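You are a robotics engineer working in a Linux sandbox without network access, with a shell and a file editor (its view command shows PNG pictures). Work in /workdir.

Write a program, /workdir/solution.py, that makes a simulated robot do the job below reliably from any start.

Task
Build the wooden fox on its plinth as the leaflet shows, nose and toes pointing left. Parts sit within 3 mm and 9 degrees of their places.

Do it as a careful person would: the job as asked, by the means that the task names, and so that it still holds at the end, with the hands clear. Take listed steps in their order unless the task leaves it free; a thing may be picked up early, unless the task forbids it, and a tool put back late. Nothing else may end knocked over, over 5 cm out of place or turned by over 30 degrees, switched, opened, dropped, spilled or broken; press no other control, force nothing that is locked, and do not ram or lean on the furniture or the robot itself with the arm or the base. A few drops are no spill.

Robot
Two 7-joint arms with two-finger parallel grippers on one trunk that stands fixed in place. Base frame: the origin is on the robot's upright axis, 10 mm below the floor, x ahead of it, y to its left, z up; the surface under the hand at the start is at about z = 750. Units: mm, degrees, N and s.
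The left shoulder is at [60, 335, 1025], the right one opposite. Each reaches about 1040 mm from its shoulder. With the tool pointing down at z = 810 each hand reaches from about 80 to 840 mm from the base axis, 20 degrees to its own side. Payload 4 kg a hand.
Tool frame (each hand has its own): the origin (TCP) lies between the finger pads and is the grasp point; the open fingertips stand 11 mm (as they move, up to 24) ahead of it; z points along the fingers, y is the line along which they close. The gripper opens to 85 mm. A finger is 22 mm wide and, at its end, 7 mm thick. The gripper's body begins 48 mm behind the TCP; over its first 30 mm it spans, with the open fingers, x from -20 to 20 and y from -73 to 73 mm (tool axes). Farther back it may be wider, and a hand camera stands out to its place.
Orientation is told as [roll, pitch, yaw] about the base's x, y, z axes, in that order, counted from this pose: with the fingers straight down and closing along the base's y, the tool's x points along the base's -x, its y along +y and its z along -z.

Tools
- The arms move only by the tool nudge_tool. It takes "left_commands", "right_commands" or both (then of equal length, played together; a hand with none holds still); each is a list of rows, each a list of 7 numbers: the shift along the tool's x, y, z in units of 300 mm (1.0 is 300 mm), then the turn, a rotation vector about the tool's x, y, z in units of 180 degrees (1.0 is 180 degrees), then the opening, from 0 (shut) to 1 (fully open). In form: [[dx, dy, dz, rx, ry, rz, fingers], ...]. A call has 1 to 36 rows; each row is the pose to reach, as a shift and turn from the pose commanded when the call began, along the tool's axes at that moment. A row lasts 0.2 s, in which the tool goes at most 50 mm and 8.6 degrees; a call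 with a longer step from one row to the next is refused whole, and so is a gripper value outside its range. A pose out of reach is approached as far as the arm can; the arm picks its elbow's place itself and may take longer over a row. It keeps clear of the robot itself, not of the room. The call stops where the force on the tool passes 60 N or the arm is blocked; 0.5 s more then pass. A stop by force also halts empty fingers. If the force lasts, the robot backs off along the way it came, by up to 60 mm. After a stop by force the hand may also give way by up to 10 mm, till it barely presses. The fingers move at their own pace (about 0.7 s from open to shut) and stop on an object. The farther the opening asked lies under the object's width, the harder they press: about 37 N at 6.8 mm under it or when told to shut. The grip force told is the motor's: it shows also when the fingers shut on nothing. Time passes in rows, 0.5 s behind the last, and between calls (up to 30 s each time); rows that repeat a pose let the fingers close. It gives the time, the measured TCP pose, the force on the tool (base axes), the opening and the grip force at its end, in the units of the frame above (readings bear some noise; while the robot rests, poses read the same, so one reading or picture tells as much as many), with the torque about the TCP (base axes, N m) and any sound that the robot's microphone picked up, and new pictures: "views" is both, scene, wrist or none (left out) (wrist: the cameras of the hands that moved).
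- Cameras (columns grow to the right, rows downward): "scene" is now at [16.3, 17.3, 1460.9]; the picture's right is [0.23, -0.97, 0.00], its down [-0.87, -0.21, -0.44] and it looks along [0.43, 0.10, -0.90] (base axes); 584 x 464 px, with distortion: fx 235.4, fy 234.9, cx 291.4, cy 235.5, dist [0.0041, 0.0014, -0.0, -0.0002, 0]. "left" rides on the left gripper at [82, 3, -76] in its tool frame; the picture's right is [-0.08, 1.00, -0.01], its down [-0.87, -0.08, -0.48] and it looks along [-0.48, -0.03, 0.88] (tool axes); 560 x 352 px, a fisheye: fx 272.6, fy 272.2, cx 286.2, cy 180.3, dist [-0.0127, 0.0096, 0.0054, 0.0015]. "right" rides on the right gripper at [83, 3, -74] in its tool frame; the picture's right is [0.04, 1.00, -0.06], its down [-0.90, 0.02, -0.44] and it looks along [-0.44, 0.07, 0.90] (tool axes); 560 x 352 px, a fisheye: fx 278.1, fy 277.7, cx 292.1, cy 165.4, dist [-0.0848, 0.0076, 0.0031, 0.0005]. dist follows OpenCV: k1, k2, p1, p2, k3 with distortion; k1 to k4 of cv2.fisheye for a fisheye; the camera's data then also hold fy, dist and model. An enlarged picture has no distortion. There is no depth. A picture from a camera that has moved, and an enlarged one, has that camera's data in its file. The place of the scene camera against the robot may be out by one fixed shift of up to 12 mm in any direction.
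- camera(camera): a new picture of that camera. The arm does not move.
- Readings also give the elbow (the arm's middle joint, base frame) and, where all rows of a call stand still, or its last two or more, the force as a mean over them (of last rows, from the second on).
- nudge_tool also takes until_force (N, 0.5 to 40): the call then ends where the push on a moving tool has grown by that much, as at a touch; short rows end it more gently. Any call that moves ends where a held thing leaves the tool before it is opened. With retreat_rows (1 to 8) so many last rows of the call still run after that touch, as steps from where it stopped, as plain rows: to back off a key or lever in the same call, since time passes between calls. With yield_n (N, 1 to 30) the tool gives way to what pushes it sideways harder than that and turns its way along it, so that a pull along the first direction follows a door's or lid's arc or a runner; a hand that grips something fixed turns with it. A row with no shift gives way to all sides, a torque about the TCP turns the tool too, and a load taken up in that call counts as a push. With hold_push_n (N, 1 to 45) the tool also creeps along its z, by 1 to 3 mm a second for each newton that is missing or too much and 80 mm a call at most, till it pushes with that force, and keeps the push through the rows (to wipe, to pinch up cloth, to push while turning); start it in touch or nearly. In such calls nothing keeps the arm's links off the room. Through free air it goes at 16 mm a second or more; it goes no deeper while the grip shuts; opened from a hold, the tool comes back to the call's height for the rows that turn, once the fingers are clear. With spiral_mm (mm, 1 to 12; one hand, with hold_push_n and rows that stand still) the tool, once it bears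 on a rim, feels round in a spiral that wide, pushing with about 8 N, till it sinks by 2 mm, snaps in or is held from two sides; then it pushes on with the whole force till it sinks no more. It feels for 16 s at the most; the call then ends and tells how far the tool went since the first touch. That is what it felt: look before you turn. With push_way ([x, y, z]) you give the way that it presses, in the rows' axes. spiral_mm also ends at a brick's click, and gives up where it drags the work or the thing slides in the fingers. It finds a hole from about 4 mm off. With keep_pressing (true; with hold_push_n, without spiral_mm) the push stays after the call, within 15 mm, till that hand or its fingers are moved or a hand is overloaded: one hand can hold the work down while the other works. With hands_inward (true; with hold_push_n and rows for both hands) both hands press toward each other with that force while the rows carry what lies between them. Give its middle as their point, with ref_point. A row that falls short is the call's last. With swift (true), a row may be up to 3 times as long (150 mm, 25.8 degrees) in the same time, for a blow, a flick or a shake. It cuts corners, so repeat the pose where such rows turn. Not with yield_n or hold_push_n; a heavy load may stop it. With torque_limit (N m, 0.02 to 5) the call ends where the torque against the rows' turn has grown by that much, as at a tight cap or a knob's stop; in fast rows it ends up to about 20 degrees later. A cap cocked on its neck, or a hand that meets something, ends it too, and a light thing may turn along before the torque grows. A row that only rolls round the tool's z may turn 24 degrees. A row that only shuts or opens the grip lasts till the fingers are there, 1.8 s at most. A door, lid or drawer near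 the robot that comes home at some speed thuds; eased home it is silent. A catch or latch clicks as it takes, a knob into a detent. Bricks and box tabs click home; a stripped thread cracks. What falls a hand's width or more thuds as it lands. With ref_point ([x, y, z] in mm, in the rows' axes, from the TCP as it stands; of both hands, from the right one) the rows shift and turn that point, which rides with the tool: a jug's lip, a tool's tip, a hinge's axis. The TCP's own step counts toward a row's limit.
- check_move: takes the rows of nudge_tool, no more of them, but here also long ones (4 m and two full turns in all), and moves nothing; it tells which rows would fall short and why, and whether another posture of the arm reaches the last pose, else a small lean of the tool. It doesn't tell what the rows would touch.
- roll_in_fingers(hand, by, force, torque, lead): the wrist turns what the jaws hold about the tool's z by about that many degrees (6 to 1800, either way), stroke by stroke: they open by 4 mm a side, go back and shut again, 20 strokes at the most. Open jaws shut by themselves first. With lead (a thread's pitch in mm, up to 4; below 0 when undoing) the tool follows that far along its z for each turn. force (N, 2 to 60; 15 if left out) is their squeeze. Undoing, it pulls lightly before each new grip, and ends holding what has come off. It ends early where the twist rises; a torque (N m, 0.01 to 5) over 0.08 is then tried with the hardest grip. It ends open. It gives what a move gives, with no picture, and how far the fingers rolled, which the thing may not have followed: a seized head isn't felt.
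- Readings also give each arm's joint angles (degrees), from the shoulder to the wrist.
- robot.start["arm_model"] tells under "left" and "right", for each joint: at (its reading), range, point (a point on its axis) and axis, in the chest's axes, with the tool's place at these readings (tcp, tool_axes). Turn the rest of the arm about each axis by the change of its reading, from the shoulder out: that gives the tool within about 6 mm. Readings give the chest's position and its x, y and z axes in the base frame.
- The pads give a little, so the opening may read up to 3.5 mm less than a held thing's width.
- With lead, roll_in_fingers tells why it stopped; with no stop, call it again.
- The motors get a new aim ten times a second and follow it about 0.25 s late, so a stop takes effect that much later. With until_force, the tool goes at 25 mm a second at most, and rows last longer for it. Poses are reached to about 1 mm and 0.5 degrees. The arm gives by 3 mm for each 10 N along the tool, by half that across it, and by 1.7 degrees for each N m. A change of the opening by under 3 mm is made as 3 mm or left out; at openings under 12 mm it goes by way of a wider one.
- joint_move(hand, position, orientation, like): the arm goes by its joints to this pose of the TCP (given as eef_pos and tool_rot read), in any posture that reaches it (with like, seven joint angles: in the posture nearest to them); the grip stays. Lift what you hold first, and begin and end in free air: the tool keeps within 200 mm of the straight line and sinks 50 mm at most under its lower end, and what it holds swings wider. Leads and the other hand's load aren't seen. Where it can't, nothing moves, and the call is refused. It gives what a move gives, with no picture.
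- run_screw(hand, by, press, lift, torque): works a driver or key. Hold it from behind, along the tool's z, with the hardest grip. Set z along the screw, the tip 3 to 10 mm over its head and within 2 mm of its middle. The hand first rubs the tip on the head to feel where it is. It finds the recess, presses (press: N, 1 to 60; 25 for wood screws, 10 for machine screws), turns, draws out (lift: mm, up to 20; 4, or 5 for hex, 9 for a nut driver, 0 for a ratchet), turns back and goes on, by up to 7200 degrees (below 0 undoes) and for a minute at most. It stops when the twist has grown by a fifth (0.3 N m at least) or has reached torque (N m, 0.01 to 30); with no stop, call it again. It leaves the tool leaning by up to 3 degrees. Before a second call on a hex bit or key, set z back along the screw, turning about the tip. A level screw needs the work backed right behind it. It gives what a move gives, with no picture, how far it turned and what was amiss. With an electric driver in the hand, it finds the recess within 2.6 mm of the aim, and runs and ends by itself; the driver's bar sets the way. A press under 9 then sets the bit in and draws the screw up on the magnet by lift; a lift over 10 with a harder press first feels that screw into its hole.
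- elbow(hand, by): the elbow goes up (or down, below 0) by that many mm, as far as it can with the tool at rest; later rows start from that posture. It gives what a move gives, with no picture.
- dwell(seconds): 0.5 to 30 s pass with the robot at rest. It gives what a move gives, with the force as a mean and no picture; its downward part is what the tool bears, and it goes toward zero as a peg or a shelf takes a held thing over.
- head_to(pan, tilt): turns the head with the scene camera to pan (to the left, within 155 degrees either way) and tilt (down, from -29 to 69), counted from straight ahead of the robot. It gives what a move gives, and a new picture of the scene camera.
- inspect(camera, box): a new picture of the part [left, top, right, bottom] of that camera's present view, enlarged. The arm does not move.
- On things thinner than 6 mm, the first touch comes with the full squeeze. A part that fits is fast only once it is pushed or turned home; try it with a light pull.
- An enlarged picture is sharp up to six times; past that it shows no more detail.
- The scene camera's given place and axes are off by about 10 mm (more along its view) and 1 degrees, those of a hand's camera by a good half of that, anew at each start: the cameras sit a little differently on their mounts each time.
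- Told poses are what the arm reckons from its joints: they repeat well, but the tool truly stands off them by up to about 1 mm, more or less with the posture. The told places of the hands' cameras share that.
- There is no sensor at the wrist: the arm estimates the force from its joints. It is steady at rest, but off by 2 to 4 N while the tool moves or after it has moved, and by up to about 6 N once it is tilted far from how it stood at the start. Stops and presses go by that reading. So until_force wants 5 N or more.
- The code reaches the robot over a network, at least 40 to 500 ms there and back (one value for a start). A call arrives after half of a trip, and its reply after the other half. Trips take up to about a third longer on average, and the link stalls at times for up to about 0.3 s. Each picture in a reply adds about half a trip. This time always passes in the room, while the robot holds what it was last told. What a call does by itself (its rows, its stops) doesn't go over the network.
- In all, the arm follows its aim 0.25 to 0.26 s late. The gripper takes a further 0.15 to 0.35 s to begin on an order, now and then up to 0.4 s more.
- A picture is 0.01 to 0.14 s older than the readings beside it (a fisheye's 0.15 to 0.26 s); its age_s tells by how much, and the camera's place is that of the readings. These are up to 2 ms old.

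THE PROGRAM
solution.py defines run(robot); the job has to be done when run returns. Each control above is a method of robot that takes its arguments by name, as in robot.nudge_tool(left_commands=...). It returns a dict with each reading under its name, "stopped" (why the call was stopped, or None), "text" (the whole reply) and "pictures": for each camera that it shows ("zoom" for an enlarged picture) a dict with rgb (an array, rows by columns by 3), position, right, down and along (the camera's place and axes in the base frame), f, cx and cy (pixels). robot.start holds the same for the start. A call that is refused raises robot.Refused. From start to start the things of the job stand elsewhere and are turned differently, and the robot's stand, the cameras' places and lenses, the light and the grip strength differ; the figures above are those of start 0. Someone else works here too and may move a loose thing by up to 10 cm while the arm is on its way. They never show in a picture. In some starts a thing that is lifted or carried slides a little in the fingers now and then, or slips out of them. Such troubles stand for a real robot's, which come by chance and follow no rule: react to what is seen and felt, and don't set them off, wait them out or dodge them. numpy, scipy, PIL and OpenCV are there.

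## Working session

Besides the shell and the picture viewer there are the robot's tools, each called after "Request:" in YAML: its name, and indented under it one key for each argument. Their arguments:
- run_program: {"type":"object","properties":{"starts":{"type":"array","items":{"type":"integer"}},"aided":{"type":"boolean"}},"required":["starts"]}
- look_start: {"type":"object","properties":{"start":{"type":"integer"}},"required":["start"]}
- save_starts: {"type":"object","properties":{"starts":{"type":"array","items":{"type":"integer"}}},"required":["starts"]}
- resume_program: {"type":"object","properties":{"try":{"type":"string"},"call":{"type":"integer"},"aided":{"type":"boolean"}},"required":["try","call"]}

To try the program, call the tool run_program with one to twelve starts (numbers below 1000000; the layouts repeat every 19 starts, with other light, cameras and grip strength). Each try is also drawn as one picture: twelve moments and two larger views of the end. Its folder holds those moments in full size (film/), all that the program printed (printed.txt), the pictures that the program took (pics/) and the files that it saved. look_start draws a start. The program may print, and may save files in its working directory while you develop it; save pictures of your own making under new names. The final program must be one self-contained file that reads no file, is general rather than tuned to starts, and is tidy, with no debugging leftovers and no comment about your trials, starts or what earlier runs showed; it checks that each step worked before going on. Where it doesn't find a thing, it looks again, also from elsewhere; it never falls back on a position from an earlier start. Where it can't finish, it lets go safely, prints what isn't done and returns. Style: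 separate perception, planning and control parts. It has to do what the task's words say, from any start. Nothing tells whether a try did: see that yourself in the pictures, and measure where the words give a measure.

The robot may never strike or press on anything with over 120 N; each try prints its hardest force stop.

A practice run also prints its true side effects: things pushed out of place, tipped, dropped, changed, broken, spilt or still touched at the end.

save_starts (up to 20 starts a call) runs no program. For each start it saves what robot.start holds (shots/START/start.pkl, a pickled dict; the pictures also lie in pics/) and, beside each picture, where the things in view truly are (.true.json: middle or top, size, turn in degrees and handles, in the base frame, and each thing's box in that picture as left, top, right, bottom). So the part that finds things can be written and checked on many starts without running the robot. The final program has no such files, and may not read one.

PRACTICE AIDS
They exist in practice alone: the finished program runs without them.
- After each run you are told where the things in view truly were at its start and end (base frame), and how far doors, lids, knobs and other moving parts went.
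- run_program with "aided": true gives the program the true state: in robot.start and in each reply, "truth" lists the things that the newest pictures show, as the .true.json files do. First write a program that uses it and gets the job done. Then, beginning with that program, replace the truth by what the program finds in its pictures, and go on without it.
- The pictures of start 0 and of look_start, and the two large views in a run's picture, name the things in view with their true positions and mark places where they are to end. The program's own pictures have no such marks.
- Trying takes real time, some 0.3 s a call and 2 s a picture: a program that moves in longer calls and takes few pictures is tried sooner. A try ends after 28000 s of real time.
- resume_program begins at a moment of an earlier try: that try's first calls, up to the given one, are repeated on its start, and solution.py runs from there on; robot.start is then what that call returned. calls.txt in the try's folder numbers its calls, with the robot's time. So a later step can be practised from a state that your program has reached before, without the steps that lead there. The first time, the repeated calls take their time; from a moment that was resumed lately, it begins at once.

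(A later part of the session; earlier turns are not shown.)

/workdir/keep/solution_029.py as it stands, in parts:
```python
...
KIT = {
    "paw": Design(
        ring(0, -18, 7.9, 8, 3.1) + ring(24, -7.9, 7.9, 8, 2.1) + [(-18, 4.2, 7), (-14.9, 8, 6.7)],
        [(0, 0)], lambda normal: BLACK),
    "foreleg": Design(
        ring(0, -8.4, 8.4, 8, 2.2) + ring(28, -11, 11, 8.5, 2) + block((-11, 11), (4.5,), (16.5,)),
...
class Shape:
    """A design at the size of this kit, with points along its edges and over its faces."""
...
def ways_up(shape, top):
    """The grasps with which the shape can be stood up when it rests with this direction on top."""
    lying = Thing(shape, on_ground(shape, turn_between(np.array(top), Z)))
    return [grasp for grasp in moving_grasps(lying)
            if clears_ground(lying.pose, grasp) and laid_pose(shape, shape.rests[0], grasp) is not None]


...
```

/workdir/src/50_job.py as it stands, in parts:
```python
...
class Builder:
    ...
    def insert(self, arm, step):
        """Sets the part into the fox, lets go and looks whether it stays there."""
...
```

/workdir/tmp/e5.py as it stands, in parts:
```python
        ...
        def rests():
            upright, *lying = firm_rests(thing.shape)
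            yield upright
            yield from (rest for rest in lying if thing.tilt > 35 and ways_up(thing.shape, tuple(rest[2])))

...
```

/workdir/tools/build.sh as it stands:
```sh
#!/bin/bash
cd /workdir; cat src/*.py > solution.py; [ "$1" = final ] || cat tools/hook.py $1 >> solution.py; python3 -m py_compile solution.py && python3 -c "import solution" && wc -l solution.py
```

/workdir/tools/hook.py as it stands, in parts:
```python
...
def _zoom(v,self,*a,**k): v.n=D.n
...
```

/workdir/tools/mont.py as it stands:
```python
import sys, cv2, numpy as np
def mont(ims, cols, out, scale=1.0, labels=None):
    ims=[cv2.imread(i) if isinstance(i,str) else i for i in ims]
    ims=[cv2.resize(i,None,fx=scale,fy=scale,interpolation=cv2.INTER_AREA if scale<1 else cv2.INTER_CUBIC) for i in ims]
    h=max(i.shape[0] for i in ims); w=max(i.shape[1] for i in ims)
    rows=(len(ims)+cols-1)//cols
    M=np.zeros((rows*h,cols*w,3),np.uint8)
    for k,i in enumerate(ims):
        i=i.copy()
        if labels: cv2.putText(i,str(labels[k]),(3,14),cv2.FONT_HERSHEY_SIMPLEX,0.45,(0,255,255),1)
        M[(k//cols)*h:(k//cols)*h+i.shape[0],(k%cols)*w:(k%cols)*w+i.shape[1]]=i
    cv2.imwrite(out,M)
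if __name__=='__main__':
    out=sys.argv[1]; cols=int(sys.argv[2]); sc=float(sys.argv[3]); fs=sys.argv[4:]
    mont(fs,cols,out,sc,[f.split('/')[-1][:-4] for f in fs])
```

```bash
cd /workdir && md5sum solution.py && ls -d runs/0[23][0-9]* | tail -14 | tr '\n' ' ' && mkdir -p keep && cp solution.py keep/solution_029.py && cp -r src keep/src_029 && cat src/31_planner.py
```

```text
dac4737145e82510372734679d0b27df  solution.py
runs/024_start500007 runs/026_start500007 runs/029_start810000 runs/029_start810001 runs/029_start810002 runs/029_start810003 runs/029_start810004 runs/029_start810005 runs/029_start810006 runs/029_start810007 runs/029_start810008 runs/029_start810009 runs/029_start810010 runs/029_start810011 
@dataclass(frozen=True)
class Step:
    """A part's place in the plinth's frame at nominal size, and the steps that it stands on."""
    name: str
    position: tuple
    supports: tuple = ()


def leaflet():
    """The steps in the leaflet's order. Of the two body blocks, which share a picture, the haunch
    comes first: alone on its legs the chest is close to tipping backward."""
    def on(supports, name, x, y=0):
        below = supports[0].position[2] + np.max(KIT[supports[0].name].corners, axis=0)[2]
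        return Step(name, (x, y, below), tuple(supports))

    paws = [Step("paw", (x, y, np.max(PLINTH.corners, axis=0)[2])) for x in (0, 80) for y in (18, -18)]
    legs = [on([paw], "thigh" if paw.position[0] else "foreleg", *paw.position[:2]) for paw in paws]
    chest, haunch = on(legs[:2], "chest", 0), on(legs[2:], "haunch", 80)
    back = on([chest, haunch], "back", 42)
    neck = on([chest], "neck", -10)
    head = on([neck], "head", -14)
    ears = [on([head], "ear", -15, y) for y in (13, -13)]
    tail = on([haunch], "tail", 90)
    return [*paws, *legs, haunch, chest, back, neck, head, *ears, tail, on([tail], "tip", 100)]


def distinct(things):
    """The things without those that lie where an earlier one does."""
    def apart(a, b):
        return a.solids[0].distance(b.centre) > 3 and b.solids[0].distance(a.centre) > 3

    kept = []
    for thing in things:
        if all(apart(thing, other) for other in kept):
            kept.append(thing)
    return kept


class World:
    """What is known of the work: the bench, the parts that are built in and the loose ones."""

    def __init__(self, bench):
        self.bench = bench
        self.scale = bench.plinth.shape.scale
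        self.shapes = {name: Shape(name, design, self.scale) for name, design in KIT.items()}
        self.built, self.loose = {}, []

    @property
    def fixed(self):
        return [self.bench.plinth, *self.built.values()]

    def others(self, *things):
        return [other for other in self.fixed + self.loose if other not in things]

    def drawn(self, step):
        """The step's part where the leaflet has it."""
        return Thing(self.shapes[step.name], self.bench.plinth.pose @ shift(np.array(step.position) * self.scale))

    def follow(self, view, guesses, covers=()):
        """Looks whether the plinth has slid, with all that is built on it, and takes that in."""
        before = self.bench.plinth
        seen = sight_fox(view, assembly(before, self.built.values()), guesses, [*covers, *self.loose]) or before
        yaw = untwist(inv(before.pose) @ seen.pose)[5]
        if norm((seen.centre - before.centre)[:2]) > 2.2 or abs(yaw) > 1.2:
            slide = pose(turn(Z, yaw), [*seen.centre[:2], before.centre[2]]) @ shift(-before.centre)
            self.bench.plinth = before.moved(slide)
            self.built = {step: thing.moved(slide) for step, thing in self.built.items()}

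    def note(self, found):
        """Takes newly seen loose parts in, in place of those that were thought to lie there."""
        self.loose = distinct(found + self.loose)

    def forget(self, thing):
        self.loose = [other for other in self.loose if other is not thing]

    def tops(self):
        return [step for step in self.built if not any(step in other.supports for other in self.built)]

    def supports(self, step):
        return [self.built[below] for below in step.supports] or [self.bench.plinth]

    def seat(self, step, supports):
        """Where the step's part comes to sit on its supports as they were seen."""
        def tenon(thing):
            middles = [solid.corners.mean(axis=0) for solid in thing.solids[1:]]
            return min(middles, key=lambda middle: norm(middle - drawn[:3, 3]))

        drawn = self.drawn(step).pose
        ideal = [self.drawn(below) for below in step.supports] or [self.bench.plinth]
        return shift(np.mean([tenon(seen) - tenon(planned) for seen, planned in zip(supports, ideal)], axis=0)) @ drawn

    def in_place(self, thing, step):
        seat = self.seat(step, self.supports(step))
        misses = [gap(thing.pose @ pose(turn(Z, yaw)), seat) for yaw in {0, 180 * thing.shape.reversible}]
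        return thing.shape.name == step.name and any(distance < 2.5 and angle < 4.5 for distance, angle in misses)

    def build_in(self, thing, step):
        self.forget(thing)
        self.built[step] = thing

    def doubt(self, step):
        """Counts the step's part as loose, so that it gets looked at and set in again."""
        self.note([self.built.pop(step)])

    def candidates(self, step):
        """The loose parts that can serve for the step; one that lies on the plinth has to go first."""
        things = [thing for thing in self.loose if thing.shape.name == step.name]
        return [thing for thing in things if self.bench.ground(thing.centre) > self.bench.height + 1] or things


@dataclass
class Grasp:
    """The tool's pose in the part's frame, the part's width there, and how good a hold it is."""
    tool: np.ndarray
    width: float
    merit: float
    flush: bool = False


@dataclass
class Plan:
    """Which arm takes which part how, and the free place for it unless it goes into the fox."""
    side: str
    thing: Thing
    grasp: Grasp
    opening: float
    place: np.ndarray = None


# Where the fingertips hold each upright part (x, z), and how far along x they may give way.
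# The back and the tip narrow upward, so they are held flush with their bottom faces.
HOLDS = {"paw": (-1, 11, 5), "foreleg": (0, 15, 5), "thigh": (-1, 15, 7), "chest": (4, 3, 12),
         "haunch": (-4, 3, 12), "back": (0, 0, 10), "neck": (-3, 3, 4), "head": (0, 5, 4),
         "ear": (0, 1.5, 0), "tail": (6, 12, 4), "tip": (1, 0, 3)}


def building_grasps(shape):
    """Grasps from above with which the part can be set into the fox, the best first."""
    x, z, leeway = np.array(HOLDS[shape.name]) * shape.scale
    lengthwise = shape.name == "ear"
    width = np.ptp(shape.corners[:, 0 if lengthwise else 1])
    grasps = []
    for yaw, aside, lean in product((0, 180), {0, -leeway, leeway}, (0, -10, 10, -20, 20)):
        rotation = turn(Z, yaw + 90 * lengthwise) @ turn(Y, lean) @ FINGERS_DOWN
        tips = pose(rotation, [x + aside, 0, z + 7 * np.sin(np.radians(abs(lean)))])
        grasps.append(Grasp(tips @ shift(-fingertip(width) * Z), width, -abs(lean) / 4 - 2 * bool(aside), z == 0))
    return sorted(grasps, key=lambda grasp: -grasp.merit)


def pinch(thing, tips):
    """The grasp that closing the fingers at this pose of their tips gives, or None if it won't hold."""
    points = apply(inv(tips) @ thing.pose, thing.shape.skin)
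    beyond = np.max([abs(points[:, 0]) - 10, points[:, 2] + 1.5, -points[:, 2] - 36], axis=0)
    between, around = points[beyond < 0], points[beyond < 3]
    if len(between) < 30:
        return None
    low, high = between[:, 1].min(), between[:, 1].max()
    one, other = between[between[:, 1] < low + 0.4][:, ::2], between[between[:, 1] > high - 0.4][:, ::2]
    skew = cdist(one, other).min() / (high - low)
    wedge = (np.ptp(around[:, 1]) - (high - low)) / 3
    if skew > 0.15 or wedge > 0.25 or not 12 < high - low < 78:
        return None
    spread = min(np.ptp(one, axis=0).max(), np.ptp(other, axis=0).max(), 12)
    overhang = norm(apply(inv(tips), thing.centre)[::2] - (one.mean(axis=0) + other.mean(axis=0)) / 2)
    tool = inv(thing.pose) @ tips @ shift([0, (low + high) / 2, -fingertip(high - low)])
    return Grasp(tool, high - low, spread / 3 - 25 * skew - 15 * wedge - overhang / 6)


def level_grasps(thing):
    """Grasps whose fingers close along a level line, however the part lies."""
    axis = thing.pose[:3, 0 if abs(thing.pose[2, 2]) > 0.8 else 2]
    heading = np.degrees(np.arctan2(axis[1], axis[0]))
    bottom = thing.corners[:, 2].min() + 1.5
    for quarter, askew, lean, aside, height in product(
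            range(4), (0, -12, 12, 45), (0, -15, 15, -30, 30, 60), (0, -5, 5, -10, 10),
            {bottom, max(bottom, thing.centre[2] - 6)}):
        yaw = turn(Z, heading + 90 * quarter + askew)
        tips = np.r_[thing.centre[:2], height + 10 * np.sin(np.radians(abs(lean)))] + yaw[:, 0] * aside
        grasp = pinch(thing, pose(yaw @ turn(Y, lean) @ FINGERS_DOWN, tips))
        if grasp:
            grasp.merit -= abs(aside) / 10 + abs(lean) / 60 + bool(askew)
            yield grasp


def moving_grasps(thing, poor=False):
    """Grasps for moving the part, the best first; the poor ones only on request.
    If it leans on something, there are also those that lean with it."""
    grasps = list(level_grasps(thing))
    if angle_between(thing.rest[2], thing.pose[2, :3]) > 3:
        grasps += level_grasps(Thing(thing.shape, pose(thing.rest)))
    grasps.sort(key=lambda grasp: -grasp.merit)
    return [grasp for grasp in grasps if poor or grasp.merit > grasps[0].merit - 6]


def on_ground(shape, rotation):
    """The pose of the shape, so turned, on level ground with its centre over the origin."""
    return pose(rotation, -((shape.corners - shape.centre) @ rotation[2]).min() * Z) @ shift(-shape.centre)


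def sole(shape, rest):
    """The corners on which the resting shape stands, from its centre."""
    corners = (shape.corners - shape.centre) @ rest.T
    return corners[corners[:, 2] < corners[:, 2].min() + 0.3]


def steadiness(shape, rest):
    """By what angle the resting shape can lean before it tips."""
    corners = sole(shape, rest)
    return np.degrees(np.arctan(ConvexHull(corners[:, :2]).equations[:, 2].max() / corners[0, 2]))


def clears_ground(place, grasp):
    """Whether the hand, holding a part at this pose, stays above level ground through the origin."""
    heights = hand_corners(place @ grasp.tool, grasp.width)[:, 2]
    return heights[:PAD_CORNERS].min() > (-0.5 if grasp.flush else 0.8) and heights[PAD_CORNERS:].min() > 3


def excess_lean(rest, grasp, steepest=66):
    """By how much the hand would have to lean more than it can to hold the part in the rest."""
    return max(angle_between(rest @ grasp.tool[:3, 2], -Z) - steepest, 0)


def laid_pose(shape, rest, grasp):
    """The part's pose over the origin in which this grasp can let it settle into the rest, or None."""
    excess, axis = excess_lean(rest, grasp), np.cross(rest @ grasp.tool[:3, 2], -Z)
    tipped = sole(shape, rest) @ turn(axis, min(1.7 * excess, excess + 14)).T @ unit(np.cross(axis, Z))
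    if excess > 50 or (excess and not tipped.min() < 0 < tipped.max()):
        return None
    laid = on_ground(shape, turn(axis, excess) @ rest)
    return laid if clears_ground(laid, grasp) else None


@lru_cache(maxsize=None)
def ways_up(shape, top):
    """The grasps with which the shape can be stood up when it rests with this direction on top."""
    lying = Thing(shape, on_ground(shape, turn_between(np.array(top), Z)))
    return [grasp for grasp in moving_grasps(lying)
            if clears_ground(lying.pose, grasp) and laid_pose(shape, shape.rests[0], grasp) is not None]


# By how much a held part may shift and turn unseen, in the tool's axes.
PLAY_IN_HAND = (0.4, 0.3, 0.5), (0.3, 0.8, 0.3)


def squeezed(thing, grasp):
    """The part, given in the tool's frame, as the closing fingers centre and square it."""
    planned = inv(grasp.tool)
    off = untwist(thing.pose @ grasp.tool) * [1, 0, 1, 0, 1, 0]
    return Thing(thing.shape, twist(off) @ planned).unsure(*PLAY_IN_HAND)


class Planner:
    MARGIN = 12

    def __init__(self, world, arms):
        self.world, self.bench, self.arms = world, world.bench, arms
        self.failed_grasps = []

    def clearance(self, tool, opening, things):
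        """The least distance, up to 10, between the things and the hand on its way in to this pose."""
        solids, corners = hand_solids(round(opening)), hand_corners(tool, opening)
        above = corners[:, 2] - self.bench.ground(corners, 1)
        if (above[:PAD_CORNERS].min() < -2.5 or above[PAD_CORNERS:].min() < 2
                or gap(self.bench.drawn_in(tool, opening), tool)[0] > 1):
            return -10
        near = [thing for thing in things if norm(thing.centre - tool[:3, 3]) < 250 + thing.shape.radius]
        if not near:
            return 10
        points = np.vstack([apply(inv(tool) @ thing.pose, thing.shape.skin[::2]) for thing in near])
        points = np.vstack([points, points + 25 * Z, points + 50 * Z])
        least = 10
        for solid in solids:
            close = ((points > solid.corners.min(axis=0) - 10) & (points < solid.corners.max(axis=0) + 10)).all(axis=1)
            least = solid.distance(points[close]).min(initial=least)
        return least

    def room(self, thing, grasp, others):
        """The free space round the open fingers at a grasp, and the opening that gives most.
        Each time that a like grasp has failed there, the space counts as less."""
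        tool, best = thing.pose @ grasp.tool, (-np.inf, 0)
        for spare in (7, 4.5, 2.5):
            opening = min(grasp.width + 2 * spare, 85)
            if best[0] < spare:
                best = max(best, (min(self.clearance(tool, opening, others), spare), opening))
        failures = sum(gap(tool, failed)[0] < 15 and abs(tool[:3, 1] @ failed[:3, 1]) > 0.9
                       for failed in self.failed_grasps)
        return best[0] - 3.2 * failures, best[1]

    def ways_in(self, step):
        """The arms and grasps with which the step's part can be set into its place."""
        drawn = self.world.drawn(step)
        return [(side, grasp) for grasp in building_grasps(drawn.shape) for side, arm in self.arms.items()
                if arm.reaches(drawn.pose @ grasp.tool) and arm.reaches(shift(14 * Z) @ drawn.pose @ grasp.tool)
                and self.clearance(shift(Z) @ drawn.pose @ grasp.tool, grasp.width + 5, self.world.fixed) > 0]

    def building(self, thing, step, others):
        """The best plan for taking the part straight to its place in the fox, or None."""
        if thing.tilt > 35:
            return None
        options = []
        for side, grasp in self.ways_in(step):
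            arm = self.arms[side]
            if arm.reaches(thing.pose @ grasp.tool):
                room, opening = self.room(thing, grasp, others)
                strain = ramp(arm.stretch(self.world.drawn(step).pose @ grasp.tool), arm.span - 100, arm.span) ** 2
                merit = grasp.merit + min(room, 5) - 1.5 * strain - arm.stretch(thing.pose @ grasp.tool) / 500
                if room > 1.5:
                    options.append((merit, Plan(side, thing, grasp, opening)))
        return max(options, key=lambda option: option[0])[1] if options else None

    def moving(self, thing, rests, takers, last_resort=False):
        """A plan for laying the part, in one of the rests, at a free place within the takers' reach.
        As a last resort it takes a poor hold, or one whose fingers brush a neighbour."""
        others, least_room = self.world.others(thing), -2 if last_resort else 1.5
        grasps = (building_grasps(thing.shape) if thing.tilt < 35 else []) + moving_grasps(thing, last_resort)
        spots = self._free_spots(thing, takers)

        def holds(rest):
            for grasp in sorted(grasps, key=lambda grasp: excess_lean(rest, grasp) // 15):
                tool, laid = thing.pose @ grasp.tool, laid_pose(thing.shape, rest, grasp)
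                for side in sorted(self.arms, key=lambda side: side not in takers):
                    if laid is not None and self.arms[side].reaches(tool):
                        room, opening = self.room(thing, grasp, others)
                        if room > least_room and self.clearance(tool, opening, [thing]) > 1:
                            yield Plan(side, thing, grasp, opening), laid

        for rest in rests:
            for plan, laid in islice(holds(rest), 12):
                plan.place = self._free_place(plan, rest, laid, spots)
                if plan.place is not None:
                    return plan
        return None

    def _free_spots(self, thing, takers, most=10):
        """Roomy places on the board, well apart, the best first."""
        half = self.bench.half - 45
        xs, ys = np.mgrid[-half[0]:half[0]:12, -half[1]:half[1]:12].reshape(2, -1)
        spots = apply(self.bench.frame, np.c_[xs, ys, 0 * xs])
        taken = np.vstack([apply(other.pose, other.shape.edge_points[::5]) for other in self.world.others(thing)])
        room = cdist(spots[:, :2], taken[:, :2]).min(axis=1) - thing.shape.radius
        handy = np.zeros(len(spots), bool)
        for side in takers:
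            shoulder = self.arms[side].shoulder
            distance = norm((spots - shoulder)[:, :2], axis=1)
            handy |= (distance > 310) & (distance < 690) & (spots[:, 1] * np.sign(shoulder[1]) > -150)
        merit = np.minimum(room, 60) - norm(spots - thing.centre, axis=1) / 30 - abs(spots[:, 1]) / 20
        chosen = []
        for k in np.argsort(-merit):
            if handy[k] and room[k] > 8 and len(chosen) < most and all(norm(spots[k] - spot) > 50 for spot in chosen):
                chosen.append(spots[k])
        return chosen

    def _free_place(self, plan, rest, laid, spots):
        """The laid pose at one of the spots, turned so that it is easy to reach and to take up again."""
        def effort(motion):
            twisted, bend, roll = arm.wrist_angles(motion @ tool)
            return twisted / 2 + abs(bend - 70) + abs(roll - first_roll) / 6 + max(abs(roll) - 120, 0)

        def leads_on(motion):
            settled = motion @ on_ground(shape, rest)
            return not onward or any(
                taker.reaches(settled @ grasp.tool) and self.clearance(settled @ grasp.tool, grasp.width, others) > 6
                for grasp in onward for taker in self.arms.values())

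        shape, others = plan.thing.shape, self.world.others(plan.thing)
        arm, tool = self.arms[plan.side], laid @ plan.grasp.tool
        first_roll = arm.wrist_angles(plan.thing.pose @ plan.grasp.tool)[2]
        onward = ways_up(shape, tuple(rest[2])) if rest[2, 2] < 0.9 else []
        for spot in spots:
            motions = [pose(turn(Z, yaw), spot) for yaw in range(0, 360, 20)]
            for motion in sorted((motion for motion in motions if arm.reaches(motion @ tool)), key=effort):
                if self.clearance(motion @ tool, min(plan.grasp.width + 14, 85), others) > 6 and leads_on(motion):
                    return motion @ laid
        return None

    def next_move(self, things, step):
        """What to do first to get one of these parts built in, the first one if possible."""
        plans = (plan for thing in things for plan in [self.building(thing, step, self.world.others(thing))] if plan)
        return next(plans, None) or next(filter(None, (self.preparing(thing, step) for thing in things)), None)

    def preparing(self, thing, step):
        """A plan that stands the part up, brings it within reach or into the open, or clears a neighbour away."""
        def useful_rests():
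            yield upright
            yield from (rest for rest in lying if ways_up(thing.shape, tuple(rest[2])))

        upright, *lying = thing.shape.rests if thing.tilt > 35 else thing.shape.rests[:1]
        lying.sort(key=lambda rest: -rest[2, 2] - min(steadiness(thing.shape, rest), 8))
        takers = {side for side, _ in self.ways_in(step)}
        plan = self.moving(thing, useful_rests(), takers)
        neighbours = sorted((other for other in self.world.loose if 0 < norm(other.centre - thing.centre) < 110),
                            key=lambda other: norm(other.centre - thing.centre) - other.shape.radius)
        for other in neighbours:
            plan = plan or self.moving(other, [other.rest], self.arms)
        return plan or self.moving(thing, [*useful_rests(), *lying], takers, last_resort=True)

    def headroom(self, tool, opening, load=None):
        """How far the hand and its load, a thing in the tool's frame, are above all that is near them."""
        circles = np.array([[*thing.centre[:2], thing.shape.radius + 22, thing.corners[:, 2].max()]
                            for thing in self.world.others()])
        least, top_of_unseen = np.inf, self.bench.height + 50 * self.world.scale
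        for solid in hand_solids(round(opening)) + ([load] if load else []):
            corners = apply(tool, solid.corners)
            middle = corners[:, :2].mean(axis=0)
            near = norm(circles[:, :2] - middle, axis=1) < circles[:, 2] + norm(corners[:, :2] - middle, axis=1).max()
            least = min(least, corners[:, 2].min() - circles[near, 3].max(initial=top_of_unseen))
        return least

    def raised(self, side, tool, opening, load=None):
        """The pose lifted till the hand and its load are above all that is near them."""
        return self.arms[side].eased(shift(max(self.MARGIN - self.headroom(tool, opening, load), 0) * Z) @ tool)

    def route(self, side, start, roll, goal, opening, load=None):
        """Poses that lead up, across no higher than the things on the bench need, and down to the goal."""
        arm = self.arms[side]
        path = line = [start] + [self.bench.drawn_in(tool, opening) for tool in arm.sweep(start, goal, roll)]
        for _ in range(2):
            grazing = [tool[2, 3] - self.headroom(tool, opening, load) for tool in path]
            needed = maximum_filter1d(grazing, 3) + self.MARGIN
            needed = np.minimum(np.maximum.accumulate(needed), np.maximum.accumulate(needed[::-1])[::-1])
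            path = [arm.eased(shift(max(height - tool[2, 3], 0) * Z) @ tool) for tool, height in zip(line, needed)]
        return [path[0], *path, path[-1], arm.eased(goal)]
```

View /workdir/runs/029_start810000/film.png

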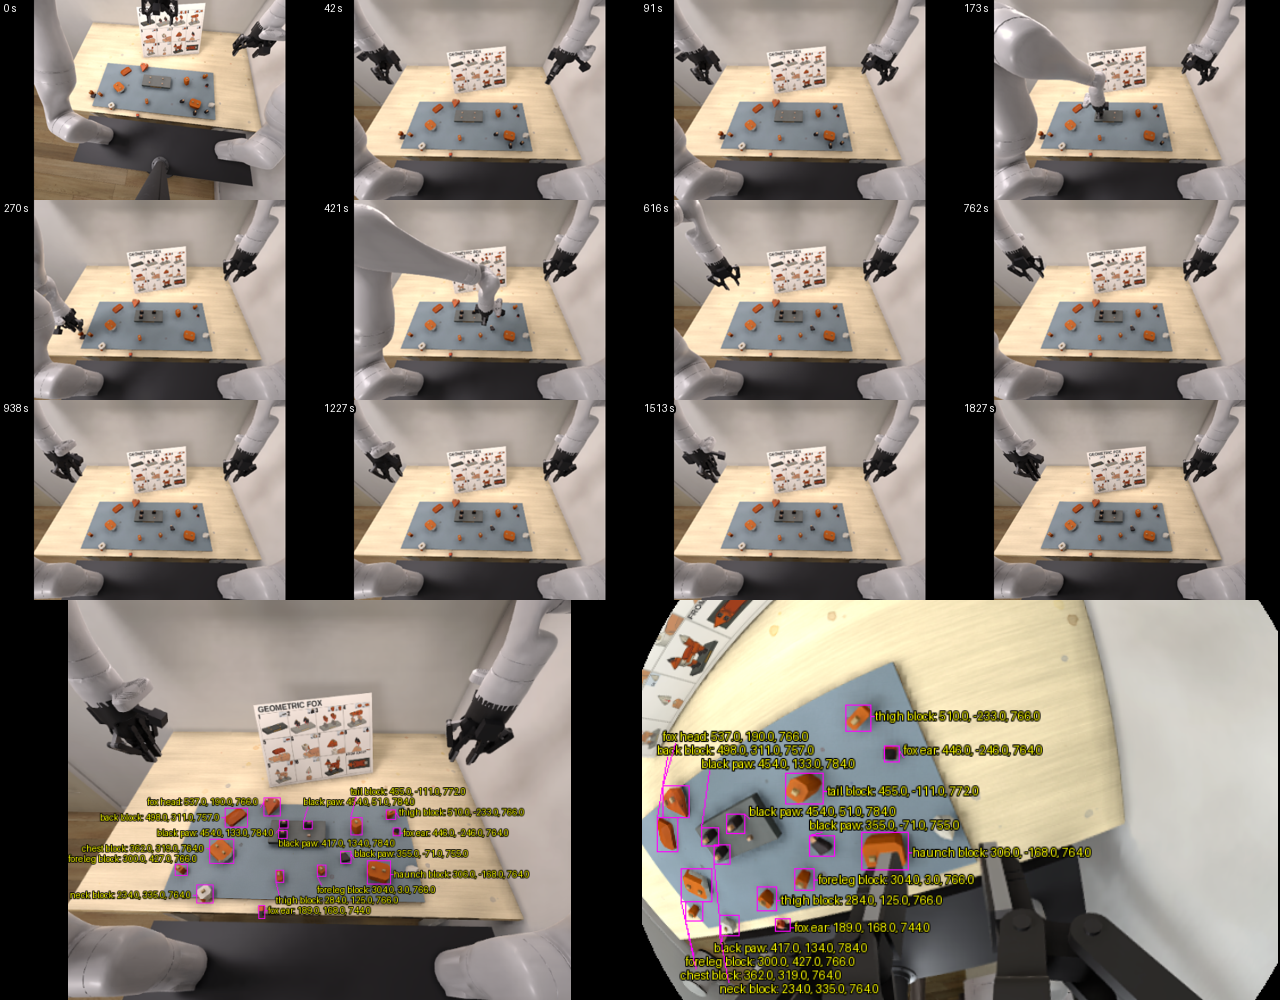

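```bash
cd /workdir && python3 - <<'E'
import sys,glob,cv2,json,numpy as np
sys.path.insert(0,'tools')
from mont import mont
d='runs/029_start810000'
z=sorted(glob.glob(d+'/pics/*_zoom.png'),key=lambda f:int(f.split('/')[-1].split('_')[0]))
h=[f for f in z if json.load(open(f[:-3]+'json'))['position'][2]<1300]
print(len(z),len(h))
sel=h[30:90]
ims=[cv2.resize(cv2.imread(f),(140,140),interpolation=cv2.INTER_AREA) for f in sel]
ims=[(255*(i/255)**0.65).astype(np.uint8) for i in ims]
mont(ims,10,'tmp/m.png',1.0,[f.split('/')[-1][:-9] for f in sel])
E
awk '{print $4}' runs/029_start810000/calls.txt | sed -n 250,420p | uniq -c | awk '{printf "%s%s ",$1,substr($2,1,1)}'
```

```text
440 119
4i 3n 1i 3n 1e 1i 1n 1e 1n 1e 1i 2n 1e 1n 1i 8n 1i 1n 1i 1n 10i 6n 1i 2n 10i 2n 1e 1n 1i 2n 1i 2n 10i 6n 1i 2n 10i 3n 1i 2n 10i 6n 1i 2n 10i 2n 1e 1n 1i 3n 1e 1n 1e 1n 1e 1i 2n 10i 3n 1i 3n 
```

View /workdir/tmp/m.png

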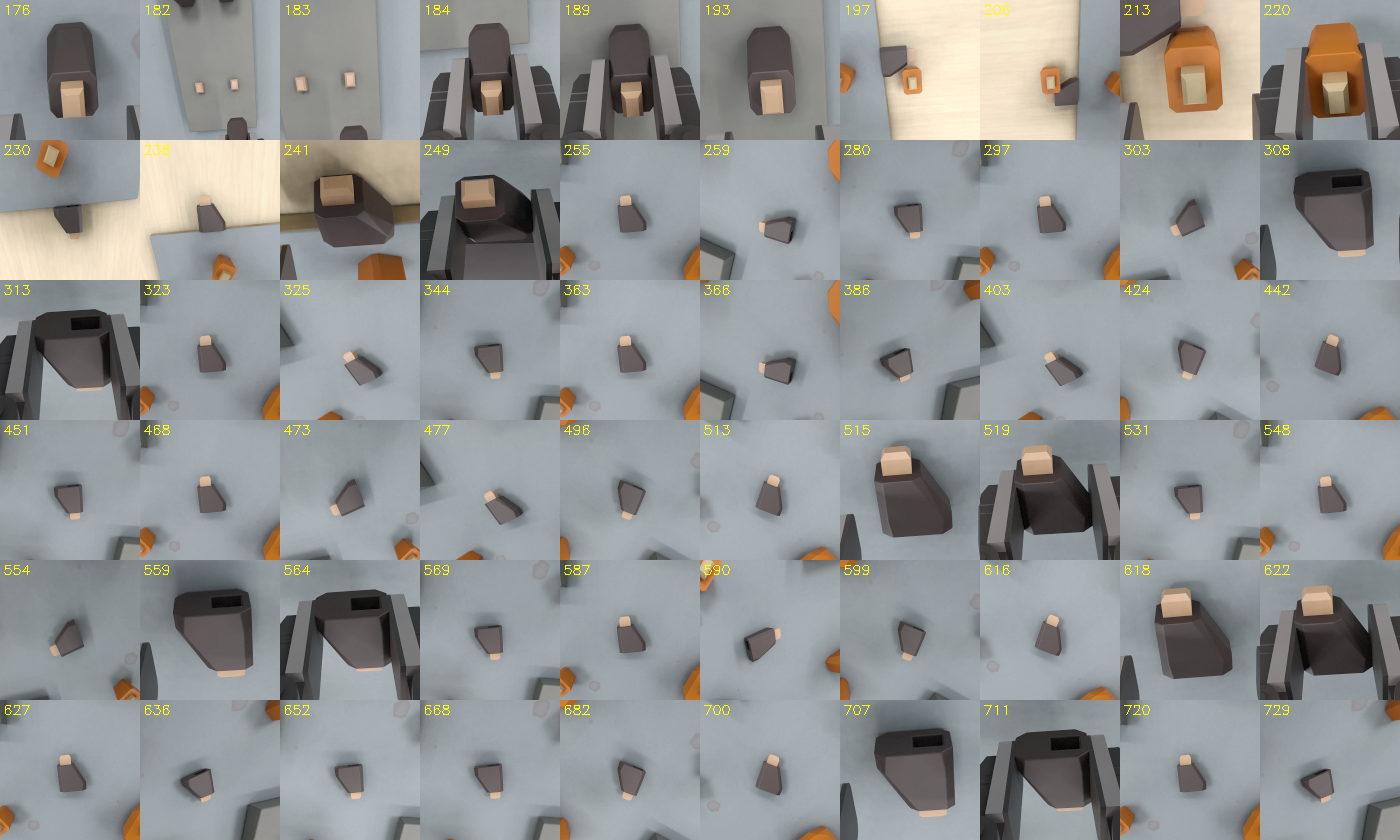

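```bash
cd /workdir && cat src/20_views.py src/23_detect.py
```

```text
# ======================================================================================
# Perception
# ======================================================================================

def ramp(values, low, high):
    return np.clip((values - low) / (high - low), 0, 1)


def warmth(rgb):
    return np.log((rgb[..., 0] + 6.0) / (rgb[..., 2] + 6.0))


def told_frame(picture):
    axes = np.array([picture["right"], picture["down"], picture["along"]]).T
    return pose(Rotation.from_matrix(axes).as_matrix(), picture["position"])


class Camera:
    """What is known of one camera: its lens, the error of its told pose and its colour cast."""

    def __init__(self, name, picture):
        self.name, self.lens = name, picture
        self.correction = np.eye(4)
        self.board_warmth, self.table_warmth, self.board_value = -0.3, 0.3, 0

    def box_around(self, points):
        """The box of the whole picture that holds these points of the camera's frame, or None."""
        lens = self.lens
        matrix = np.array([[lens["f"], 0, lens["cx"]], [0, lens.get("fy", lens["f"]), lens["cy"]], [0, 0, 1]])
        model = cv2.fisheye if lens.get("model") == "fisheye" else cv2
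        points = np.maximum(points, [-np.inf, -np.inf, 1])[:, None]
        distortion = np.array(lens.get("dist", np.zeros(4)), float)
        pixels = model.projectPoints(points, np.zeros(3), np.zeros(3), matrix, distortion)[0][:, 0]
        low = np.maximum(pixels.min(axis=0), 0).astype(int)
        high = np.minimum(pixels.max(axis=0), lens["rgb"].shape[1::-1]).astype(int)
        return low.tolist() + high.tolist() if (high - low).min() > 24 else None


class View:
    """A picture without distortion, and the solids of the robot that may stand in it."""

    def __init__(self, picture, camera, covers=()):
        self.camera, self.covers = camera, list(covers)
        self.told = told_frame(picture)
        self.focal = picture["f"]
        self.middle = np.array([picture["cx"], picture["cy"]]) - 0.5
        self.rgb = cv2.GaussianBlur(picture["rgb"].astype(np.float32), (0, 0), 0.6)
        self.size = np.array(self.rgb.shape[1::-1])

    @property
    def frame(self):
        return self.told @ self.camera.correction

    @property
    def eye(self):
        return self.frame[:3, 3]

    def project(self, points):
        local = apply(inv(self.frame), points)
        return local[..., :2] / np.maximum(local[..., 2:], 1) * self.focal + self.middle

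    def on_plane(self, pixels, height):
        """Where the lines of sight through these pixels meet a level plane."""
        rays = (np.asarray(pixels) - self.middle) / self.focal @ self.frame[:3, :2].T + self.frame[:3, 2]
        return self.eye + rays * (height - self.eye[2]) / np.minimum(rays[..., 2:], -1e-3)

    def pixel_size(self, point):
        return max(apply(inv(self.frame), point)[2], 1) / self.focal

    def inside(self, pixels, border=2):
        return ((pixels > border) & (pixels < self.size - 1 - border)).all(axis=-1)

    def silhouette(self, solids):
        mask = np.zeros(self.rgb.shape[:2], np.uint8)
        for solid in solids:
            pixels = self.project(solid.corners).clip(-2e4, 2e4).round().astype(np.int32)
            cv2.fillConvexPoly(mask, cv2.convexHull(pixels), 1)
        return mask

    @cached_property
    def paints(self):
        """For each pixel, how well it agrees with each paint, from 0 to 1."""
        smooth = cv2.GaussianBlur(self.rgb, (0, 0), 0.8)
        board, table = self.camera.board_warmth, self.camera.table_warmth
        tone = (warmth(smooth) - board) / (table - board)
        heat = warmth(smooth) - table
        value = smooth.max(axis=2)
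        light = np.log((value + 6) / (max(np.percentile(value[::4, ::4], 75), 0.9 * self.camera.board_value) + 6))
        black = ramp(light, -0.6, -1.0) * ramp(heat, 0.55, 0.2)
        orange = ramp(heat, 0.35, 0.65) * ramp(light, -2.3, -1.8)
        white = ramp(tone, 0.2, 0.35) * ramp(tone, 0.94, 0.82) * ramp(light, -0.9, -0.55)
        white = np.maximum(white, ramp(smooth.min(axis=2), 225, 245))
        wood = ramp(tone, 0.75, 1.0) * ramp(heat, 1.0, 0.6) * (1 - black)
        grey = ramp(tone, 0.9, 0.7) * np.maximum(ramp(tone, 0.1, 0.25), ramp(light, -0.3, -0.6))
        return np.dstack([orange, white, black, wood, grey, ramp(tone, 0.5, 0.2)]).astype(np.float32)

    def whitened(self, least):
        """The view with its pixels counted as white by at least so much."""
        view = copy(self)
        view.paints = self.paints.copy()
        view.paints[..., WHITE] = np.maximum(self.paints[..., WHITE], least)
        return view

    @cached_property
    def lenient(self):
        """The view for things that are known to be there: warm or dim light does not rule white out."""
        return self.whitened(1 - self.paints[..., [ORANGE, BLUE, BLACK]] @ [1, 1, 0.5])


def sample(image, pixels):
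    return cv2.remap(image, pixels.astype(np.float32), None, cv2.INTER_LINEAR, borderMode=cv2.BORDER_REPLICATE)


class Finder:
    """Explains the painted patches of one view by loose parts."""

    def __init__(self, view, shapes, bench, known, hints=()):
        self.view, self.shapes, self.bench = view, shapes, bench
        self.known, self.hints = [bench.plinth, *known], hints
        self.coarse = view.camera.name == "scene"
        self.pixel = view.pixel_size(view.on_plane(view.size / 2, bench.height))
        pixels = np.dstack(np.meshgrid(*map(np.arange, view.size)))
        places = view.on_plane(pixels, bench.height - bench.THICKNESS)
        off_table = bench.beyond_table(places) > -3
        slab, *tenons = bench.plinth.solids
        top = Solid(slab.corners[slab.corners[:, 2] > bench.plinth.centre[2]], slab.planes)
        on_plinth = cv2.erode(view.silhouette([top]), self._disc(2)) > 0
        self.blind = (off_table | self._covered(view.covers, 5) | self._covered(solids_of(known) + tenons, 2.5)
                      | (self._covered([slab], 2.5) & ~on_plinth))
        if not self.coarse:
            # A warm white looks like the table: it counts only on the board and where a white part was seen.
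            pale = solids_of(hint for hint in hints if np.mean(hint.shape.face_paints == WHITE) > 0.6)
            trusted = (bench.beyond_board(places) < -12) | self._covered(pale, 1)
            self.view = view.whitened(trusted * view.paints[..., WOOD] * (1 - view.paints[..., ORANGE]))
        self.paints = self.view.paints[..., :WOOD].copy()
        if (on_plinth & ~self.blind).any():
            value = view.rgb.max(axis=2)
            light = value[on_plinth] / np.median(value[on_plinth & ~self.blind])
            self.paints[on_plinth, BLACK] *= ramp(light, 0.7, 0.5)
            self.paints[on_plinth, WHITE] *= ramp(light, 1.25, 1.45)

    def _disc(self, radius):
        return cv2.getStructuringElement(cv2.MORPH_ELLIPSE, (2 * int(round(radius / self.pixel)) + 1,) * 2)

    def _covered(self, solids, margin):
        return cv2.dilate(self.view.silhouette(solids), self._disc(margin)) > 0

    def parts(self):
        found = []
        open_pixels = self.paints.sum(axis=2) > 0.5
        for _ in range(30):
            patch = self._largest_patch(open_pixels & ~self.blind)
            if patch is None:
                break
            thing = self._explain(patch)
            explained = self._covered(thing.solids, 1.5) if thing else np.zeros_like(patch)
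            if (explained & patch).sum() * self.pixel ** 2 < 60:
                open_pixels &= ~patch
                continue
            found.append(thing)
            self.known.append(thing)
            self.blind |= explained
        return found

    def _largest_patch(self, mask):
        mask = cv2.morphologyEx(mask.astype(np.uint8), cv2.MORPH_OPEN, self._disc(1.2))
        _, labels, stats, _ = cv2.connectedComponentsWithStats(cv2.morphologyEx(mask, cv2.MORPH_CLOSE, self._disc(2)))
        areas = stats[1:, cv2.CC_STAT_AREA] * self.pixel ** 2
        return labels == areas.argmax() + 1 if areas.max(initial=0) > 100 else None

    def _explain(self, patch):
        """The part that best explains the patch, or one of the parts that make it up."""
        pixels = np.argwhere(patch)[:, ::-1]
        stride = max(int(5 / self.pixel), int(np.sqrt(len(pixels) / 120)))
        amounts = self.paints[patch].sum(axis=0)
        amounts += (cv2.dilate(patch.astype(np.uint8), np.ones((int(24 / self.pixel),) * 2)) & self.blind).sum()

        def merit(thing):
            if thing is None:
                return 0
            share = (self._covered(thing.solids, 1) & patch).sum() / len(pixels)
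            return thing.match + 0.3 * share + 0.04 * (thing.tilt < 25) - (share < 0.03)

        def best_of(guesses):
            fits = sorted(map(self._fit, guesses), key=merit, reverse=True)[:3]
            return max([best] + [self._settled(thing) for thing in fits if thing.match > 0.3], key=merit)

        hints = [hint for hint in self.hints if (self.view.silhouette(hint.solids) & patch).any()]
        middle, scattered, best = pixels.mean(axis=0)[None], pixels[(pixels % stride == 0).all(axis=1)], None
        for spots, most, guesses in ((middle, 7, hints), (scattered, 14, [])):
            spots = spots[self.view.inside(spots, 14 / self.pixel)]
            best = best_of(guesses + (self._proposals(spots, amounts, most) if len(spots) else []))
            best = best and best_of(self._look_alikes(best))
            if best and best.match > GOOD_MATCH:
                break
        return best if best and best.match > LEAST_MATCH - 0.05 * self.coarse and best.seen > 0.5 else None

    @staticmethod
    def _look_alikes(thing):
        """The part turned by quarters where it lies, and rolled over too if it is not upright."""
        axis = X if thing.tilt > 160 else Z
        rolls = [(0, 90), (0, 270), *product((0, 90, 180, 270), [180])] * int(thing.tilt > 35)
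        return [Thing(thing.shape, pose(turn(Z, yaw) @ thing.pose[:3, :3] @ turn(axis, roll), thing.centre)
                      @ shift(-thing.shape.centre)) for yaw, roll in [(0, 0), (90, 0), (180, 0), (270, 0), *rolls]]

    def _settled(self, thing):
        """The part resting flat on the ground, unless the picture speaks against that."""
        def at_height(rotation, ground):
            height = ground - ((thing.shape.corners - thing.shape.centre) @ rotation[2]).min()
            centre = self.view.on_plane(self.view.project(thing.centre), height)
            return pose(rotation, centre) @ shift(-thing.shape.centre)

        rotation = thing.pose[:3, :3]
        level = turn_between(rotation @ thing.rest[2], Z) @ rotation
        grounds = {self.bench.ground(thing.centre, margin) for margin in (-6, 6)}
        guesses = [Thing(thing.shape, at_height(level, ground)) for ground in grounds]
        flat = max((fit(self.view, guess.unsure((1.5, 1.5, 0.4), (0.15, 0.15, 3)), self.known) for guess in guesses),
                   key=lambda fitted: fitted.match)
        if flat.match > thing.match - (0.15 if self.coarse else 0.05):
            return flat
        if self.coarse:
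            thing.pose = at_height(rotation, self.bench.ground(thing.centre))
        return thing

    def _fit(self, guess):
        at_edge = abs(self.bench.beyond_board(guess.centre)) < guess.shape.radius
        guess = guess.unsure(3, 8) if at_edge else guess.unsure((2.5, 2.5, 1.5), (4, 4, 8))
        return fit(self.view, guess, self.known)

    def _turns(self, shape, at_edge):
        """The ways in which the shape may lie; over the board's edge it may also lean."""
        yaws = Rotation.from_rotvec(np.outer(np.arange(0, 360, 12), Z), degrees=True).as_matrix()
        turns = [yaws @ rest for rest in shape.rests]
        if at_edge:
            turns += [turn(axis, lean) @ yaws for axis in self.bench.frame[:3, :2].T for lean in (-14, 14)]
        return np.vstack(turns)

    def _proposals(self, spots, amounts, most):
        """Rough poses, centred on the spots, whose painted surface covers most of the like paint."""
        view, ranked = self.view, []
        evidence = np.where(self.blind[..., None], 0, 2 * self.paints - 1)
        evidence = cv2.GaussianBlur(evidence, (0, 0), 1.2 / self.pixel)
        places = view.on_plane(spots, self.bench.height + 12)
        place = places.mean(axis=0)
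        to_pixels = view.project(place + np.eye(3)) - view.project(place)
        sight = unit(view.eye - place)
        magnification = norm(np.cross(*to_pixels.T))
        for shape in self.shapes:
            turns = self._turns(shape, abs(self.bench.beyond_board(places)).min() < shape.radius)
            painted = np.flatnonzero(shape.face_paints[:200] < WOOD)
            paints = shape.face_paints[painted]
            weights = np.maximum(sight @ turns @ shape.face_normals[painted].T, 0) * shape.area / 200 * magnification
            likely = (weights @ np.eye(WOOD)[paints] < 1.5 * amounts + 250 * magnification).all(axis=1)
            turns, weights = turns[likely], weights[likely]
            offsets = (shape.face_points[painted] - shape.centre) @ (turns.transpose(0, 2, 1) @ to_pixels)
            middles = np.einsum("ijk,ij->ik", offsets, weights) / weights.sum(axis=1)[:, None]
            offsets = (offsets - middles[:, None]).round().astype(np.int32)
            scores = np.zeros((len(turns), len(spots)))
            for k, (column, row) in enumerate(spots.round().astype(np.int32)):
                rows = (offsets[..., 1] + row).clip(0, view.size[1] - 1)
                columns = (offsets[..., 0] + column).clip(0, view.size[0] - 1)
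                scores[:, k] = (evidence[rows, columns, paints] * weights).sum(axis=1)
            best = scores.max(axis=1) * np.where(turns[:, 2, 2] > 0.9, 1.15, 1)
            ranked += [(best[k] / magnification, shape, turns[k], spots[scores[k].argmax()] - middles[k])
                       for k in np.argsort(-best)[:5 * most]]

        chosen = []
        for score, shape, rotation, pixel in sorted(ranked, key=lambda entry: -entry[0]):
            above_ground = -((shape.corners - shape.centre) @ rotation[2]).min()
            ground = self.bench.ground(view.on_plane(pixel, self.bench.height + above_ground))
            thing = Thing(shape, pose(rotation, view.on_plane(pixel, ground + above_ground)) @ shift(-shape.centre))
            alike = [gap(other.pose, thing.pose)[1] for other in chosen if other.shape is shape]
            if score > 30 and len(chosen) < most and len(alike) < most / 2 and min(alike, default=180) > 25:
                chosen.append(thing)
        return chosen
```

```bash
cd /workdir && tools/build.sh && cat tmp/mc.py | head -70; ls tmp/*.py tools; nproc; cat > tmp/wu.py <<'E'
import sys; sys.path.insert(0,'keep')
from solution_029 import *
for name in sys.argv[1:] or KIT:
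    print(name)
    for sc in np.arange(0.92,1.081,0.02):
        s=Shape(name,KIT[name],sc)
        print('  %.2f'%sc,[(tuple(np.round(r[2],1).tolist()) if sc<0.93 else '',len(ways_up(s,tuple(r[2])))) if sc<0.93 else len(ways_up(s,tuple(r[2]))) for r in s.rests[1:]],flush=True)
E
timeout 500 python3 tmp/wu.py paw
```

```text
2119 solution.py
import sys; sys.path.insert(0,'tools')
from dev import *
import os
if not os.path.exists('tmp/layouts.pkl'):
    L={}
    for r in sorted(glob.glob('runs/02[12]*')):
        vs=views(r[5:]); ds=[d for n in sorted(vs) for d in vs[n] if d['kind']=='find']; seen=[]
        for d in ds:
            if d['cam'][0]!='scene':
                for t in d['result']:
                    k={'paw':4,'foreleg':2,'thigh':2,'ear':2}.get(t[0],1)
                    if t[4]>.7 and sum(s[0]==t[0] for s in seen)<k and all(norm(s[2][:2,3]-t[2][:2,3])>15 for s in seen): seen.append(t)
        L[int(r.split('start')[1])%19]=(ds[0]['bench'],seen)
    pickle.dump(L,open('tmp/layouts.pkl','wb'))
L=pickle.load(open('tmp/layouts.pkl','rb')); st=pickle.load(open('shots/11/start.pkl','rb')); arms={s:Kinematics(st,s) for s in ('left','right')}
full=[k for k in L if len(L[k][1])==17]
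def make(seed):
    R=np.random.default_rng(seed); b=mkbench(dict(bench=dict(L[R.choice(list(L))][0]))); M=shift([*R.uniform(-20,20,2),0]); b.frame=M@b.frame; b.plinth=b.plinth.moved(M)
    w=World(b); ob,ts=L[R.choice(full)]
    for t in ts:
        s=w.shapes[t[0]]; base=apply(inv(ob['frame']),t[2][:3,3])
        for k in range(200):
            loc=base+[*R.uniform(-1,1,2)*(40+k/2),0]; c=apply(b.frame,loc)
            rests=[r for r in s.rests[1:] if steadiness(s,r)>12] or s.rests[:1]
            rest=rests[R.integers(len(rests))] if R.random()<(0.08 if t[0] in('paw','ear','foreleg') else 0.03) else s.rests[0]
            T=Thing(s,pose(turn(Z,R.uniform(0,360)),[*c[:2],0])@on_ground(s,rest)); T=T.moved(shift(b.ground(T.corners).max()*Z))
            pts=apply(T.pose,s.skin)
            if b.beyond_table(T.corners).max()<-3 and b.beyond_board(c)<45 and b.ground(pts,15).max()<b.height+1 and all(o.solids[0].distance(pts).min()>4 for o in w.loose): break
        w.loose.append(T)
    return w,Planner(w,arms)
def job(seed,stop=False):
    w,pl=make(seed); b=w.bench; out=[]; moves=0; slow=0
    def chk(tag,side,T):
        a=arms[side]; tw,be,ro=a.wrist_angles(T)
        if not (255<a.stretch(T)<a.span+1 and be<116 and abs(ro)<174 and be>18): out.append(f"{step.name}:{tag}({a.stretch(T)-a.span:.0f},{be:.0f},{ro:.0f})")
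    for step in leaflet():
        for k in range(12):
            t0=time.time(); p=pl.next_move(w.candidates(step),step); slow=max(slow,time.time()-t0)
            if not p: break
            moves+=1; w.forget(p.thing); a=arms[p.side]; g=p.grasp
            back=shift((apply(inv(g.tool),p.thing.shape.corners)[:,2].min()-fingertip(p.opening)-10)*Z); chk('back',p.side,a.eased(p.thing.pose@g.tool@back))
            if p.place is None:
                held=Thing(p.thing.shape,inv(g.tool)); tool=w.drawn(step).pose@g.tool
                be=pl.raised(p.side,shift(25*Z-(25+held.corners[:,0].max())*unit(tool[:3,0]*[1,1,0]))@tool,g.width,held); chk('beside',p.side,be); chk('above',p.side,a.eased(shift((be[2,3]-tool[2,3])*Z)@tool))
                break
            q=Thing(p.thing.shape,p.place); Q=q.pose[:3,:3]; w.loose.insert(0,Thing(q.shape,shift([*q.centre[:2],b.height])@on_ground(q.shape,turn_between(Q@q.rest[2],Z)@Q)))
        if not p or p.place is not None:
            t=w.candidates(step)[0]; out.append(f"FAIL{k} {step.name}{t.centre[:2].round()} t{t.tilt:.0f} ways{len(pl.ways_in(step))} pl{b.plinth.centre[:2].round()}")
            if stop: return w,pl,step,t
            w.forget(t)
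        w.built[step]=w.drawn(step)
    return seed,moves,round(slow),out
if __name__=='__main__':
    from multiprocessing import Pool
    res=Pool(2).map(job,range(int(sys.argv[1]),int(sys.argv[2])),1)
    for r in res:
        if r[3]: print(r[0],r[1],r[2],*r[3])
    print(len(full),np.mean([r[1] for r in res]),max(r[2] for r in res))
tmp/all.py
tmp/col.py
tmp/e1.py
tmp/e10.py
tmp/e2.py
tmp/e3.py
tmp/e4.py
tmp/e5.py
tmp/e6.py
tmp/e7.py
tmp/e8.py
tmp/e9.py
tmp/f1.py
tmp/f2.py
tmp/f3.py
tmp/g0.py
tmp/hook_setup.py
tmp/k.py
tmp/mc.py
tmp/mkbench.py
tmp/p1.py
tmp/p2.py
tmp/sc.py
tmp/t1.py
tmp/t10.py
tmp/t11.py
tmp/t12.py
tmp/t13.py
tmp/t14.py
tmp/t15.py
tmp/t16.py
tmp/t17.py
tmp/t18.py
tmp/t19.py
tmp/t2.py
tmp/t3.py
tmp/t4.py
tmp/t5.py
tmp/t6.py
tmp/t7.py
tmp/t8.py
tmp/t9.py
tmp/v1.py
tmp/x1.py
tmp/x2.py

tools:
build.sh
dbg.py
dev.py
ed.py
ends.py
evalfind.py
hook.py
lg.sh
mfit.py
mfit2.py
mont.py
pic.sh
show.py
sum.sh
2
paw
  0.92 [((0.9, 0.0, -0.5), 8), ((0.7, 0.6, -0.4), 0), ((0.7, -0.6, -0.4), 0), ((0.0, 1.0, 0.0), 2), ((-0.0, 0.0, -1.0), 0), ((-0.0, -1.0, 0.0), 2), ((-1.0, 0.0, 0.0), 16)]
  0.94 [8, 0, 0, 4, 0, 4, 17]
  0.96 [8, 0, 0, 4, 0, 4, 17]
  0.98 [8, 0, 0, 4, 0, 4, 17]
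  1.00 [8, 0, 0, 4, 0, 4, 17]
  1.02 [8, 0, 0, 4, 0, 4, 17]
  1.04 [9, 0, 0, 4, 0, 4, 17]
  1.06 [9, 0, 0, 4, 0, 4, 18]
  1.08 [10, 0, 0, 4, 0, 4, 19]
```

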